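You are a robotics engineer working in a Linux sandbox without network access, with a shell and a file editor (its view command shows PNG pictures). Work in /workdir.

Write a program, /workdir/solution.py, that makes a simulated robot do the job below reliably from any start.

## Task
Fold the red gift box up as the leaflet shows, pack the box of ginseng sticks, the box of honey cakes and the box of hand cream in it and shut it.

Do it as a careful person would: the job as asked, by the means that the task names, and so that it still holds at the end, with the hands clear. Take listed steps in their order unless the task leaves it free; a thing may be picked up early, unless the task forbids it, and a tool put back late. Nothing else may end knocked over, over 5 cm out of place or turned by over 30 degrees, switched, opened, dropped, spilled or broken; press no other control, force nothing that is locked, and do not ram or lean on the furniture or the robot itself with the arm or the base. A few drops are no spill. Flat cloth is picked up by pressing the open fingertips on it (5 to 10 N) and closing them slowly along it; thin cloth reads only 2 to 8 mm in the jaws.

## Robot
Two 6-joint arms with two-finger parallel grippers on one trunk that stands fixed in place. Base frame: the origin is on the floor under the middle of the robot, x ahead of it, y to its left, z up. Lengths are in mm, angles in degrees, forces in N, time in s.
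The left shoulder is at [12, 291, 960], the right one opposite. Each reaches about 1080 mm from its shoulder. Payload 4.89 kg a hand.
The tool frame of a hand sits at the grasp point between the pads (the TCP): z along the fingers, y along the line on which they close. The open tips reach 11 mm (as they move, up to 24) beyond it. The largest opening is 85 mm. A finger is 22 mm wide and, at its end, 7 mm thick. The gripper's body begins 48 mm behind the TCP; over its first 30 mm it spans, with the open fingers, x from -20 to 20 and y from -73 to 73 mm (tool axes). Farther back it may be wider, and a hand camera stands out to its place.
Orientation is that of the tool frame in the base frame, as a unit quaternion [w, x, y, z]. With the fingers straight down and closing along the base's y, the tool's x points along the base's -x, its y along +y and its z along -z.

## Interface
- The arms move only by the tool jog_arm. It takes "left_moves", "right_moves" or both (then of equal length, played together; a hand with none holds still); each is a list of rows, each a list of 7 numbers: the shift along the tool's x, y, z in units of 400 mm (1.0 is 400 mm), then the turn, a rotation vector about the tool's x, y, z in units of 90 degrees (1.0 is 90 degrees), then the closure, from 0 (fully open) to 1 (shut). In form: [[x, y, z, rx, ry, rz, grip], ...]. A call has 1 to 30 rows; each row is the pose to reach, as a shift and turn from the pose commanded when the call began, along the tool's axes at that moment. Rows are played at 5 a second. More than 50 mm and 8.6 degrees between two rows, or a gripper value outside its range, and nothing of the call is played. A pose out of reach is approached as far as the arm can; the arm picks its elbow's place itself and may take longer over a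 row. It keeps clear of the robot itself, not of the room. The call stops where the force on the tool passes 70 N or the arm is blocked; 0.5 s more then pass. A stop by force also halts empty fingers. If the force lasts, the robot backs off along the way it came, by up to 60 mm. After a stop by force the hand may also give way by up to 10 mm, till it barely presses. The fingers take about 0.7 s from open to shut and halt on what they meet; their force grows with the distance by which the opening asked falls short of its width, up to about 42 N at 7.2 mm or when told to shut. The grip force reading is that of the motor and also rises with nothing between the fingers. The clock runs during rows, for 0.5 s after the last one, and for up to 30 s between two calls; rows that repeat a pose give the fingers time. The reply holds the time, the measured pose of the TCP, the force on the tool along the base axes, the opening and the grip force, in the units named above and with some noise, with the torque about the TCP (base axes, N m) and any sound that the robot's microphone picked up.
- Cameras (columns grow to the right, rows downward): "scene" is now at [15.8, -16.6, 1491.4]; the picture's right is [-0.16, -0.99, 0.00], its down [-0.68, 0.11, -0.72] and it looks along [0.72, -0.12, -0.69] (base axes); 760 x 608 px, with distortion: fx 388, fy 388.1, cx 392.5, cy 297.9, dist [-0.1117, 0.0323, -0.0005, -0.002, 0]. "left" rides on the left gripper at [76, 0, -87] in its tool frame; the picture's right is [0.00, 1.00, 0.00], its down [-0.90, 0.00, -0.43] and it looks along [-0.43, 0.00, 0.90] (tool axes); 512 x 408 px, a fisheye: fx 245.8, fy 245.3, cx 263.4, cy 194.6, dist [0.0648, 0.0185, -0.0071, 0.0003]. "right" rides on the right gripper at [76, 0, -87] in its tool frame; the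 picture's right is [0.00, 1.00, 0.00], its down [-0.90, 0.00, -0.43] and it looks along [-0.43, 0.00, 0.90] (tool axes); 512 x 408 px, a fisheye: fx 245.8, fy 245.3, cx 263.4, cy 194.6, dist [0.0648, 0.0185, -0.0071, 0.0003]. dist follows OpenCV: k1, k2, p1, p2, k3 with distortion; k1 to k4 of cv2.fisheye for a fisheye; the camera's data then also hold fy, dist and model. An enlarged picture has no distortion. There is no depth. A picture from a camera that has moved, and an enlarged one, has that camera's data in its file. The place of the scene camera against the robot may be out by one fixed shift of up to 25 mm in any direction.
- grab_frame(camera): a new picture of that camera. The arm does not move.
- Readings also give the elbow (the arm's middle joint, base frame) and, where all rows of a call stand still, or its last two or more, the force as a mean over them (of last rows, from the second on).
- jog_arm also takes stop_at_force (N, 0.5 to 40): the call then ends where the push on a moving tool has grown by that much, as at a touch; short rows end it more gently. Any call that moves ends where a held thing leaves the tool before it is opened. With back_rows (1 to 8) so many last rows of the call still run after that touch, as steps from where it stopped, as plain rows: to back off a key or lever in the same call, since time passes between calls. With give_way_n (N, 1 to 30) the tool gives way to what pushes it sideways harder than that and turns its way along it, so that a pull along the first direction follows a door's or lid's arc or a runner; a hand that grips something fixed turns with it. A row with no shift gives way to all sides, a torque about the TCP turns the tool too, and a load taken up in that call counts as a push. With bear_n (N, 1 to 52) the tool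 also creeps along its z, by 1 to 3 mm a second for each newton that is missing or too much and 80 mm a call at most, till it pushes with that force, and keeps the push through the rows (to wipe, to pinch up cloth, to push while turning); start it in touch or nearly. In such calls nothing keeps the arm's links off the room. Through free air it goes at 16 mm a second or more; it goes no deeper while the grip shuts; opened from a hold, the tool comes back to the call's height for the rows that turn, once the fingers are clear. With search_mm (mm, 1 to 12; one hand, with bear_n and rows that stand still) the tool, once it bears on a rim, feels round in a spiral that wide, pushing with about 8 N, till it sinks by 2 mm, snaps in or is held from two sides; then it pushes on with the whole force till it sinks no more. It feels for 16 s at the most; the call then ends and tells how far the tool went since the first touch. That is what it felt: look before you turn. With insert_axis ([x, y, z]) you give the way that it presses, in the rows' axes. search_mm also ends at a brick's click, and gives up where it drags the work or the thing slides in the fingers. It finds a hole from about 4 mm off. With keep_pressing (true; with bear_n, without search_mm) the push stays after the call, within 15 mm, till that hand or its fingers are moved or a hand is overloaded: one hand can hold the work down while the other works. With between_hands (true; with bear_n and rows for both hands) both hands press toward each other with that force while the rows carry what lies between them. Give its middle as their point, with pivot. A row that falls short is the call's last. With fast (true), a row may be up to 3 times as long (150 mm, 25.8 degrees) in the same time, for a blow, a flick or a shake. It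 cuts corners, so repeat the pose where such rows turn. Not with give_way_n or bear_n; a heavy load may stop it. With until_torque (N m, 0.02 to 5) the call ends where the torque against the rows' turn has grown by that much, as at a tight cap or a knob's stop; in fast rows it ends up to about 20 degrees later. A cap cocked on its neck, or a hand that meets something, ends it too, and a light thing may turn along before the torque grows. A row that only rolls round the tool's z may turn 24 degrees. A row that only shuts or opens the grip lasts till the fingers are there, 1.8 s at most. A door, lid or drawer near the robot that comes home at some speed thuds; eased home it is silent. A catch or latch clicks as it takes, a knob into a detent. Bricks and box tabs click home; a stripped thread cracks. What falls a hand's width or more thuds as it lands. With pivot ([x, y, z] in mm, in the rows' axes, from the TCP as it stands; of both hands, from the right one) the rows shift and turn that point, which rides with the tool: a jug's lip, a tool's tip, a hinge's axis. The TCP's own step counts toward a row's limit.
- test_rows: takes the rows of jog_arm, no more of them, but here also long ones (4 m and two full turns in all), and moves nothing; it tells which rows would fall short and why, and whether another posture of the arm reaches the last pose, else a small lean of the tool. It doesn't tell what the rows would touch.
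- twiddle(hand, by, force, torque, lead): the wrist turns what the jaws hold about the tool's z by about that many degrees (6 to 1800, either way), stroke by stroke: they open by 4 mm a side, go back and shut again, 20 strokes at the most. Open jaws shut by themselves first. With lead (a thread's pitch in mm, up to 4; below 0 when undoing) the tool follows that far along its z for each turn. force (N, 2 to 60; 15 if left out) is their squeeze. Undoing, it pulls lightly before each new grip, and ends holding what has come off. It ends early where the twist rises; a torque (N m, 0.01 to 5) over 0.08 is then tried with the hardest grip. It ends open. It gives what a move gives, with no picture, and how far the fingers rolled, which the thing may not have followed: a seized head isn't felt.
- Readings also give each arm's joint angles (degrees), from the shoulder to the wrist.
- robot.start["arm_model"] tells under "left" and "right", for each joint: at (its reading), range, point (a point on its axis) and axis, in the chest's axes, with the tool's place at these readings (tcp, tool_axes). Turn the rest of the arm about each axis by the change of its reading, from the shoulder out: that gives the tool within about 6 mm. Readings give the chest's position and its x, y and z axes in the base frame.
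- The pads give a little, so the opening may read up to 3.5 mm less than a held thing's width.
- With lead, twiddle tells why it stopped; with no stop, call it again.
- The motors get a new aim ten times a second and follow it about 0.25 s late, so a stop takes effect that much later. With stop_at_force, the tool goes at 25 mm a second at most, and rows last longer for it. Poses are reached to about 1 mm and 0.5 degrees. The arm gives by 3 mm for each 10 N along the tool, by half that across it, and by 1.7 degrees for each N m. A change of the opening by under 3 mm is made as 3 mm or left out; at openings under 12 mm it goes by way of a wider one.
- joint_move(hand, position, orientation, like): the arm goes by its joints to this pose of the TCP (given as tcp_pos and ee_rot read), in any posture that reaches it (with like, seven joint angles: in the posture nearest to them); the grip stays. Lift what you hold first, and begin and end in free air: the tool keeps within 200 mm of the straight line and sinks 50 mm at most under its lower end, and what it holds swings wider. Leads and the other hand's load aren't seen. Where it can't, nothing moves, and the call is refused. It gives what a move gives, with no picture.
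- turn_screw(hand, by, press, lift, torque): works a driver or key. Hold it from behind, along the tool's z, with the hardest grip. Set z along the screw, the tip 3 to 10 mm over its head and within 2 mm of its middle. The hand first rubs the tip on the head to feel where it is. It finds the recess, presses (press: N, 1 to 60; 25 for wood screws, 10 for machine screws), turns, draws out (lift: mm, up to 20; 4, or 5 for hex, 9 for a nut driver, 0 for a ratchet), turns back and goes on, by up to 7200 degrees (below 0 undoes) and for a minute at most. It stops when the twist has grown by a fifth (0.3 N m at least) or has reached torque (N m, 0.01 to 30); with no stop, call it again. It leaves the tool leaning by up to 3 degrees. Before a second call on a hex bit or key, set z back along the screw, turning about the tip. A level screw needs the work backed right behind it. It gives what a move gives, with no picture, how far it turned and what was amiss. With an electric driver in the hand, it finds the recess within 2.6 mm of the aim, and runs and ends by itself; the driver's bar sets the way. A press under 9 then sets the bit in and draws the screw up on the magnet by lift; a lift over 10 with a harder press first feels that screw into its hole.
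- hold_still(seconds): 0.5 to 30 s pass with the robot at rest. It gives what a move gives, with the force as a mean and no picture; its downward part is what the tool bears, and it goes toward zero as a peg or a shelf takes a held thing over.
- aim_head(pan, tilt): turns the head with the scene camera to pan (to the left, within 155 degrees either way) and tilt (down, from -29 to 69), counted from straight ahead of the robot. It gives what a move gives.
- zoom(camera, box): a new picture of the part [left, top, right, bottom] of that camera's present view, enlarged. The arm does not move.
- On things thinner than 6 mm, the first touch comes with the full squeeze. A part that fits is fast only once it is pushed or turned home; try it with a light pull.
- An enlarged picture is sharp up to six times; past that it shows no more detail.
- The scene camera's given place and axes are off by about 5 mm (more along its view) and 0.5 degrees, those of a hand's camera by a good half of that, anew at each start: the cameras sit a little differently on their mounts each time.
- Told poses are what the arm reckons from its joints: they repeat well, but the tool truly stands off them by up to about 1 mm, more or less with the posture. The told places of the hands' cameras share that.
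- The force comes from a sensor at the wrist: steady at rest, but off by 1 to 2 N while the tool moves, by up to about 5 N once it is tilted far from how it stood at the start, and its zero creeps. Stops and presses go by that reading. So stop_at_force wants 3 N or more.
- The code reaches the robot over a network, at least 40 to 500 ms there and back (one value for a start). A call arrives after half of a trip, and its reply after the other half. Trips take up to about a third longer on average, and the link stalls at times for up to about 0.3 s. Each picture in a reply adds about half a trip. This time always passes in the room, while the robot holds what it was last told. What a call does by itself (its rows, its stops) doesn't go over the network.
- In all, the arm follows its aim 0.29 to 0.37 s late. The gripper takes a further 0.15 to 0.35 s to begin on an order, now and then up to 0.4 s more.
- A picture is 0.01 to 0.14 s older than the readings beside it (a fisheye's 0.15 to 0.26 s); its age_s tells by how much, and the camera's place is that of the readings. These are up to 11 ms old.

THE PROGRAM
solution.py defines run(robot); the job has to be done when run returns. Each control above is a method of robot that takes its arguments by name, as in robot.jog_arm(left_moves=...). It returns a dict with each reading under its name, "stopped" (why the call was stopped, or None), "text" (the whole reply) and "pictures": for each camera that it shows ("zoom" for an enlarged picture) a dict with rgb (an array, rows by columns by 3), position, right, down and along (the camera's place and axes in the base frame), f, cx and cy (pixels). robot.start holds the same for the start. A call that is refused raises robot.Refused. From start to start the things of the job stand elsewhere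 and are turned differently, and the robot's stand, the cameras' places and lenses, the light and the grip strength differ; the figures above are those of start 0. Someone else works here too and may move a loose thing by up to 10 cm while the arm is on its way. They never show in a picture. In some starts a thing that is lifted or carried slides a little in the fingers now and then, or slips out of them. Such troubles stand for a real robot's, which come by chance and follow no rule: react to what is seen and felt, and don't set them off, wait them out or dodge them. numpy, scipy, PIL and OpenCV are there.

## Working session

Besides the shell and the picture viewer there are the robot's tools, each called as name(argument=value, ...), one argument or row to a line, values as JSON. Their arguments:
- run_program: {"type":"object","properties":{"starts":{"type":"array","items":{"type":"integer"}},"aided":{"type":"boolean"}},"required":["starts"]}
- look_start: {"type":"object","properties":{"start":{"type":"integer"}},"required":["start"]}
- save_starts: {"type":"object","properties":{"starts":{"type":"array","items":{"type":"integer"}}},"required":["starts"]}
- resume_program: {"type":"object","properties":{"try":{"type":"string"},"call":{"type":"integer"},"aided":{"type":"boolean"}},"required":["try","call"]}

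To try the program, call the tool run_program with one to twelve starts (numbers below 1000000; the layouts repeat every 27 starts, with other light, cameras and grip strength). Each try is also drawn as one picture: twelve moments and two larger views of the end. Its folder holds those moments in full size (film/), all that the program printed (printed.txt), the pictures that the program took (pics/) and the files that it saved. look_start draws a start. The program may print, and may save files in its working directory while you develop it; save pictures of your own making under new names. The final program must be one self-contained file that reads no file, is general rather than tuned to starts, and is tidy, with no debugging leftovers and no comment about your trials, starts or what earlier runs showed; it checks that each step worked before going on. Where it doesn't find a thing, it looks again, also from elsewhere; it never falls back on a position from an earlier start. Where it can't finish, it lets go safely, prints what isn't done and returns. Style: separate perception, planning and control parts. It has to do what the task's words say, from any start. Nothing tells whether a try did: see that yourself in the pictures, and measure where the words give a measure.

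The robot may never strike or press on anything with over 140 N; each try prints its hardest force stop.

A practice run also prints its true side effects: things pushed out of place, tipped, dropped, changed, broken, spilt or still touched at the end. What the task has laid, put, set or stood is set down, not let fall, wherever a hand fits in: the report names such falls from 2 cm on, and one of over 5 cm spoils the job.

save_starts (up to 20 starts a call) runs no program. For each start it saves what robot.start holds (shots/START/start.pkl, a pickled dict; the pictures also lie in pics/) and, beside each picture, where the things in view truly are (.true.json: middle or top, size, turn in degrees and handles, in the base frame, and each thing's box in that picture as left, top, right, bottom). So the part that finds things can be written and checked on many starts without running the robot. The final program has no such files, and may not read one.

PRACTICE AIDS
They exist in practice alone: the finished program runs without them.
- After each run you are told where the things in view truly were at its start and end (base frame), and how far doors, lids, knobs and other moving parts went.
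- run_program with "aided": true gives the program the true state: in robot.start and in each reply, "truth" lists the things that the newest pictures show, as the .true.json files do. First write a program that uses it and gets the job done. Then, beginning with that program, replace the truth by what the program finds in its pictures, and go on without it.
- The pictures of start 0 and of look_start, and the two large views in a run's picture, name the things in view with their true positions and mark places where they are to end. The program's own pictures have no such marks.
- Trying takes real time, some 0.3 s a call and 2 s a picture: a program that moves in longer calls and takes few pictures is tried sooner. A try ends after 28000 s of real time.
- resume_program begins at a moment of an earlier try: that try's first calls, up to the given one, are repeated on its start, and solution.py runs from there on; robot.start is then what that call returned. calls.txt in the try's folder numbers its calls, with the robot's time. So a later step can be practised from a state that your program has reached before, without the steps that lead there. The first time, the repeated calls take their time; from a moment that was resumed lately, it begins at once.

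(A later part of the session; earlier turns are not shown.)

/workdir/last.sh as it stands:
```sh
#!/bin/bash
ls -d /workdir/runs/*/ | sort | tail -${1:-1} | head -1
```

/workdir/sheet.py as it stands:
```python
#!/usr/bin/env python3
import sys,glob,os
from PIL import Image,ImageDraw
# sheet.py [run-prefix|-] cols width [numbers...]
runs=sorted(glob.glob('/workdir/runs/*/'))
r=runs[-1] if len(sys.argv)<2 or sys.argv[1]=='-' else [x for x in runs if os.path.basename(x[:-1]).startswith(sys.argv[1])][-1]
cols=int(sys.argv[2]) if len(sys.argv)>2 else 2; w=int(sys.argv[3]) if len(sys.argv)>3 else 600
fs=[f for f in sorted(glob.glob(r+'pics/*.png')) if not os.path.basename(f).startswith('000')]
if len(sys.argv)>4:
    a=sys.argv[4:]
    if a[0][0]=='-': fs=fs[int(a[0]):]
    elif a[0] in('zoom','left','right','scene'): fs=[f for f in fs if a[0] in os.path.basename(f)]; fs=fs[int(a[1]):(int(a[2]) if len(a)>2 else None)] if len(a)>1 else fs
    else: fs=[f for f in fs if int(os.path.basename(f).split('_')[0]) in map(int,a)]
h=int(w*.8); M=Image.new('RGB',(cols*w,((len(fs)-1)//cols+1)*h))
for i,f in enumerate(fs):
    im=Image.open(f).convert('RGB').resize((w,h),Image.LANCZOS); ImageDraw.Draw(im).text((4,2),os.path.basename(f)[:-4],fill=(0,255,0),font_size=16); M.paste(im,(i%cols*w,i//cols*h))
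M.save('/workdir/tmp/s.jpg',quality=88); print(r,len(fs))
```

resume_program(
  try="031_start0",
  call=153,
  aided=true,
)

```text
start 0: the program ran to its end; ended at 453 s after 43 calls; force stops 0; side effects: none; picture: runs/032_start0/film.png
truly, at the start (base frame, mm): red gift box middle [716.0, -73.0, 726.0], turned -13.0 degrees; box of ginseng sticks middle [931.0, -406.0, 737.0], turned -40.0 degrees; red gift box inside top [717.0, -69.0, 728.0], turned -13.0 degrees; box of honey cakes middle [991.0, -335.0, 737.0], turned -40.0 degrees; box of hand cream middle [1050.0, -265.0, 737.0], turned -40.0 degrees; red gift box front wall middle [695.0, -167.0, 726.0], turned to 0.0 degrees (shut 90.0, open 0.0); red gift box left back ear middle [620.0, 47.0, 726.0], turned to 0.0 degrees (shut 90.0, open 0.0); red gift box left lid wing middle [647.0, 139.0, 726.0], turned to 0.0 degrees (shut 90.0, open 0.0); red gift box left front ear middle [577.0, -138.0, 726.0], turned to -0.0 degrees (shut 90.0, open 0.0); red gift box left wall top middle [544.0, -33.0, 726.0], turned to 0.0 degrees (shut 90.0, open 0.0); red gift box left inner wall middle [505.0, -24.0, 726.0], turned to 0.0 degrees (shut 90.0, open 0.0); red gift box left outer wall middle [584.0, -43.0, 726.0], turned to -0.0 degrees (shut 90.0, open 0.0); red gift box right front ear middle [813.0, -193.0, 726.0], turned to -0.0 degrees (shut 90.0, open 0.0); red gift box back wall middle [738.0, 21.0, 726.0], turned to -0.0 degrees (shut 90.0, open 0.0); red gift box lid middle [760.0, 113.0, 726.0], turned to -0.0 degrees (shut 90.0, open 0.0); red gift box tuck flap middle [780.0, 202.0, 726.0], turned to -0.0 degrees (shut 90.0, open 0.0)
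truly, at the end (base frame, mm): red gift box middle [580.0, 60.0, 726.0], turned -88.0 degrees; box of ginseng sticks middle [931.0, -406.0, 737.0], turned -40.0 degrees; red gift box inside top [584.0, 60.0, 728.0], turned -88.0 degrees; box of hand cream middle [1050.0, -265.0, 737.0], turned -40.0 degrees; red gift box right lid wing middle [642.0, -54.0, 859.0], turned to 2.8 degrees (shut 90.0, open 0.0); red gift box left lid wing middle [636.0, 176.0, 859.0], turned to 0.8 degrees (shut 90.0, open 0.0); red gift box right wall top middle [583.0, -36.0, 801.0], turned to 91.1 degrees (shut 90.0, open 0.0); red gift box left wall top middle [577.0, 155.0, 801.0], turned to 93.4 degrees (shut 90.0, open 0.0); red gift box right outer wall middle [583.0, -39.0, 764.0], turned to 89.6 degrees (shut 90.0, open 0.0); red gift box right front ear middle [550.0, -36.0, 763.0], turned to 89.5 degrees (shut 90.0, open 0.0); red gift box right inner wall middle [583.0, -32.0, 764.0], turned to 88.4 degrees (shut 90.0, open 0.0); red gift box left outer wall middle [577.0, 158.0, 764.0], turned to 89.6 degrees (shut 90.0, open 0.0); red gift box left front ear middle [544.0, 154.0, 763.0], turned to 89.5 degrees (shut 90.0, open 0.0); red gift box right back ear middle [616.0, -34.0, 763.0], turned to 89.5 degrees (shut 90.0, open 0.0); red gift box left inner wall middle [577.0, 151.0, 764.0], turned to 86.1 degrees (shut 90.0, open 0.0); red gift box left back ear middle [610.0, 156.0, 763.0], turned to 89.5 degrees (shut 90.0, open 0.0)
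truly, parts that move: red gift box front wall turns from 90 (shut) to 0 (open) degrees: 0 at the start, 0 to 92.3 on the way, 89.3 at the end; red gift box left back ear turns from 90 (shut) to 0 (open) degrees: 0 at the start, 0 to 90 on the way, 89.5 at the end; red gift box left lid wing turns from 90 (shut) to 0 (open) degrees: 0 at the start, 0 to 0.9 on the way, 0.8 at the end; red gift box left front ear turns from 90 (shut) to 0 (open) degrees: -0 at the start, -0 to 90 on the way, 89.5 at the end; red gift box left wall top turns from 90 (shut) to 0 (open) degrees: 0 at the start, -0.6 to 98.9 on the way, 93.4 at the end; red gift box left inner wall turns from 90 (shut) to 0 (open) degrees: 0 at the start, 0 to 108.9 on the way, 86.1 at the end; red gift box left outer wall turns from 90 (shut) to 0 (open) degrees: -0 at the start, -0 to 90.3 on the way, 89.6 at the end; red gift box right front ear turns from 90 (shut) to 0 (open) degrees: -0 at the start, -0 to 90 on the way, 89.5 at the end
```

```bash
cd /workdir; sed -e 's/tip\[[^]]*\]//' $(./last.sh)/log.txt | cut -c1-190 | tail -22; ./sheet.py - 2 600 zoom -2 2>&1 | tail -1
```

```text
#15 ramp r  F[-0.1 -0.5 -0.1] gap36.0 | B=89 F=89 lbe=90 lfe=90 li=86 lw=1 lo=90 lt=94 rbe=85 ri=8 ro=16 rt=9 box[0. 0. 2.] y0 t0 
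#16 up45 r  F[-0.8 -1.1 -0.8] gap36.0 | B=89 F=89 lbe=90 lfe=90 li=86 lw=1 lo=90 lt=94 ri=7 rw=3 ro=39 rt=8 box[0. 0. 3.] y0 t1 
#17 up100 r  F[ 1.5 -0.5  0.6] gap36.0 | B=89 F=89 lbe=90 lfe=90 li=86 lo=90 lt=94 ri=11 rw=3 ro=90 rt=14 box[0. 0. 3.] y0 t1 
#19 free r  F[-1.5 -1.1  0.3] gap36.0 | B=89 F=89 lbe=90 lfe=90 li=86 lw=1 lo=90 lt=94 ri=1 rw=3 rt=1 box[0. 0. 1.] y0 t0 
#20 behind r  F[-1.8 -0.6  0.3] gap70.0 | B=89 F=89 lbe=90 lfe=90 li=86 lw=1 lo=90 lt=94 rbe=86 ri=1 ro=42 rt=1 box[0. 0. 2.] y0 t0 
#21 up r  F[ 0.4 -0.2  0. ] gap69.6 | F=89 lbe=90 lfe=90 li=86 lo=90 lt=94 rbe=90 rfe=90 ri=8 rw=3 ro=90 rt=9 box[0. 0. 2.] y0 t0 
#22 flat r  F[-1.1 -0.1  0.8] gap64.0 | F=89 lbe=90 lfe=90 li=86 lo=90 lt=94 rbe=90 rfe=90 ri=13 rw=3 ro=90 rt=76 box[0. 0. 1.] y0 t0 
#24 down-30 r  F[-1.1 -1.5  1.7] gap57.6 | lbe=90 lfe=90 li=86 lo=90 lt=94 rbe=90 rfe=90 ri=16 rw=3 ro=90 rt=100 box[0. 0. 1.] y0 t0 
#25 down-51 r  F[-1.  -0.2  2. ] gap43.2 | F=89 lbe=90 lfe=90 li=86 lo=90 lt=94 rbe=90 rfe=90 ri=39 ro=90 rt=100 box[0. 0. 1.] y0 t0 
#26 down-72 r  F[-1.1 -1.1  0.7] gap27.2 | F=89 lbe=90 lfe=90 li=86 lo=90 lt=94 rbe=90 rfe=90 ri=61 ro=90 rt=99 box[0. 0. 2.] y0 t0 stopped in row 7 (right hand): the held thing left the too
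#27 down-90 r  F[-2.9  0.3  6.8] gap14.4 | lbe=90 lfe=90 li=86 lo=90 lt=93 rbe=90 rfe=90 ri=103 rw=3 ro=90 rt=72 box[0. 0. 1.] y0 t0 
calls 28
#29 squeeze r  F[-0.7  0.   3.9] gap9.2 | lbe=90 lfe=90 li=86 lo=90 lt=93 rbe=90 rfe=90 ri=110 rw=3 ro=90 rt=70 box[0. 0. 2.] y0 t0 
#30 open r  F[-0.1 -1.4  0.5] gap40.0 | F=89 lbe=90 lfe=90 li=86 lo=90 lt=93 rbe=90 rfe=90 ri=100 ro=90 rt=79 box[0. 0. 2.] y0 t0 
#31 above r  F[-0.1 -1.   0.3] gap0.0 | lbe=90 lfe=90 li=86 lo=90 lt=93 rbe=90 rfe=90 ri=100 rw=3 ro=90 rt=80 box[-1.  0.  2.] y0 t0 
#32 z77 r  F[-0.  -3.  10.3] gap0.0 | lbe=90 lfe=90 li=86 lo=90 lt=93 rbe=90 rfe=90 ri=99 rw=3 ro=90 rt=80 box[-1.  0.  1.] y0 t0  heard: click, click
#33 z75 r  F[-0.6 -3.5 15.1] gap0.0 | lbe=90 lfe=90 li=86 lo=90 lt=93 rbe=90 rfe=90 ri=99 rw=3 ro=90 rt=80 box[-1.  0.  1.] y0 t0 
#34 z73 r  F[-0.5 -4.2 17.3] gap0.0 | lbe=90 lfe=90 li=86 lo=90 lt=93 rbe=90 rfe=90 ri=99 rw=3 ro=90 rt=80 box[-1.  0.  1.] y0 t0 
#35 z71 r  F[-0.2 -5.1 21.5] gap0.0 | lbe=90 lfe=90 li=86 lo=90 lt=93 rbe=90 rfe=90 ri=92 rw=3 ro=90 rt=87 box[-1.  0.  1.] y0 t0 
#36 z69 r  F[ 0.4 -5.8 26.1] gap0.0 | lbe=90 lfe=90 li=86 lo=90 lt=93 rbe=90 rfe=90 ri=90 rw=3 ro=90 rt=90 box[-1.  0.  1.] y0 t0 
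#37 z67 r  F[ 0.9 -6.6 30. ] gap0.0 | lbe=90 lfe=90 li=86 lo=90 lt=93 rbe=90 rfe=90 ri=89 rw=3 ro=90 rt=92 box[-1.  0.  1.] y0 t0 
#42  l  F[-0.8 -0.1  0.1] gap54.4 | lfe=90 li=86 lw=1 lo=90 lt=93 rbe=90 rfe=90 ri=88 rw=3 ro=90 rt=91 box[-1.  0.  1.] y0 t0 
/workdir/runs/032_start0/ 2
```

```bash
cd /workdir && ls && wc -l dev/*.py
```

```text
dev
last.sh
mk.sh
pics
runs
sheet.py
shots
solution.py
start0
tmp
   19 dev/cam.py
   53 dev/chk.py
   17 dev/e1.py
   21 dev/e2.py
   30 dev/e3.py
    2 dev/e4.py
   19 dev/e5.py
    5 dev/e6.py
    9 dev/e7.py
   22 dev/kin.py
  371 dev/lib0.py
  568 total
```

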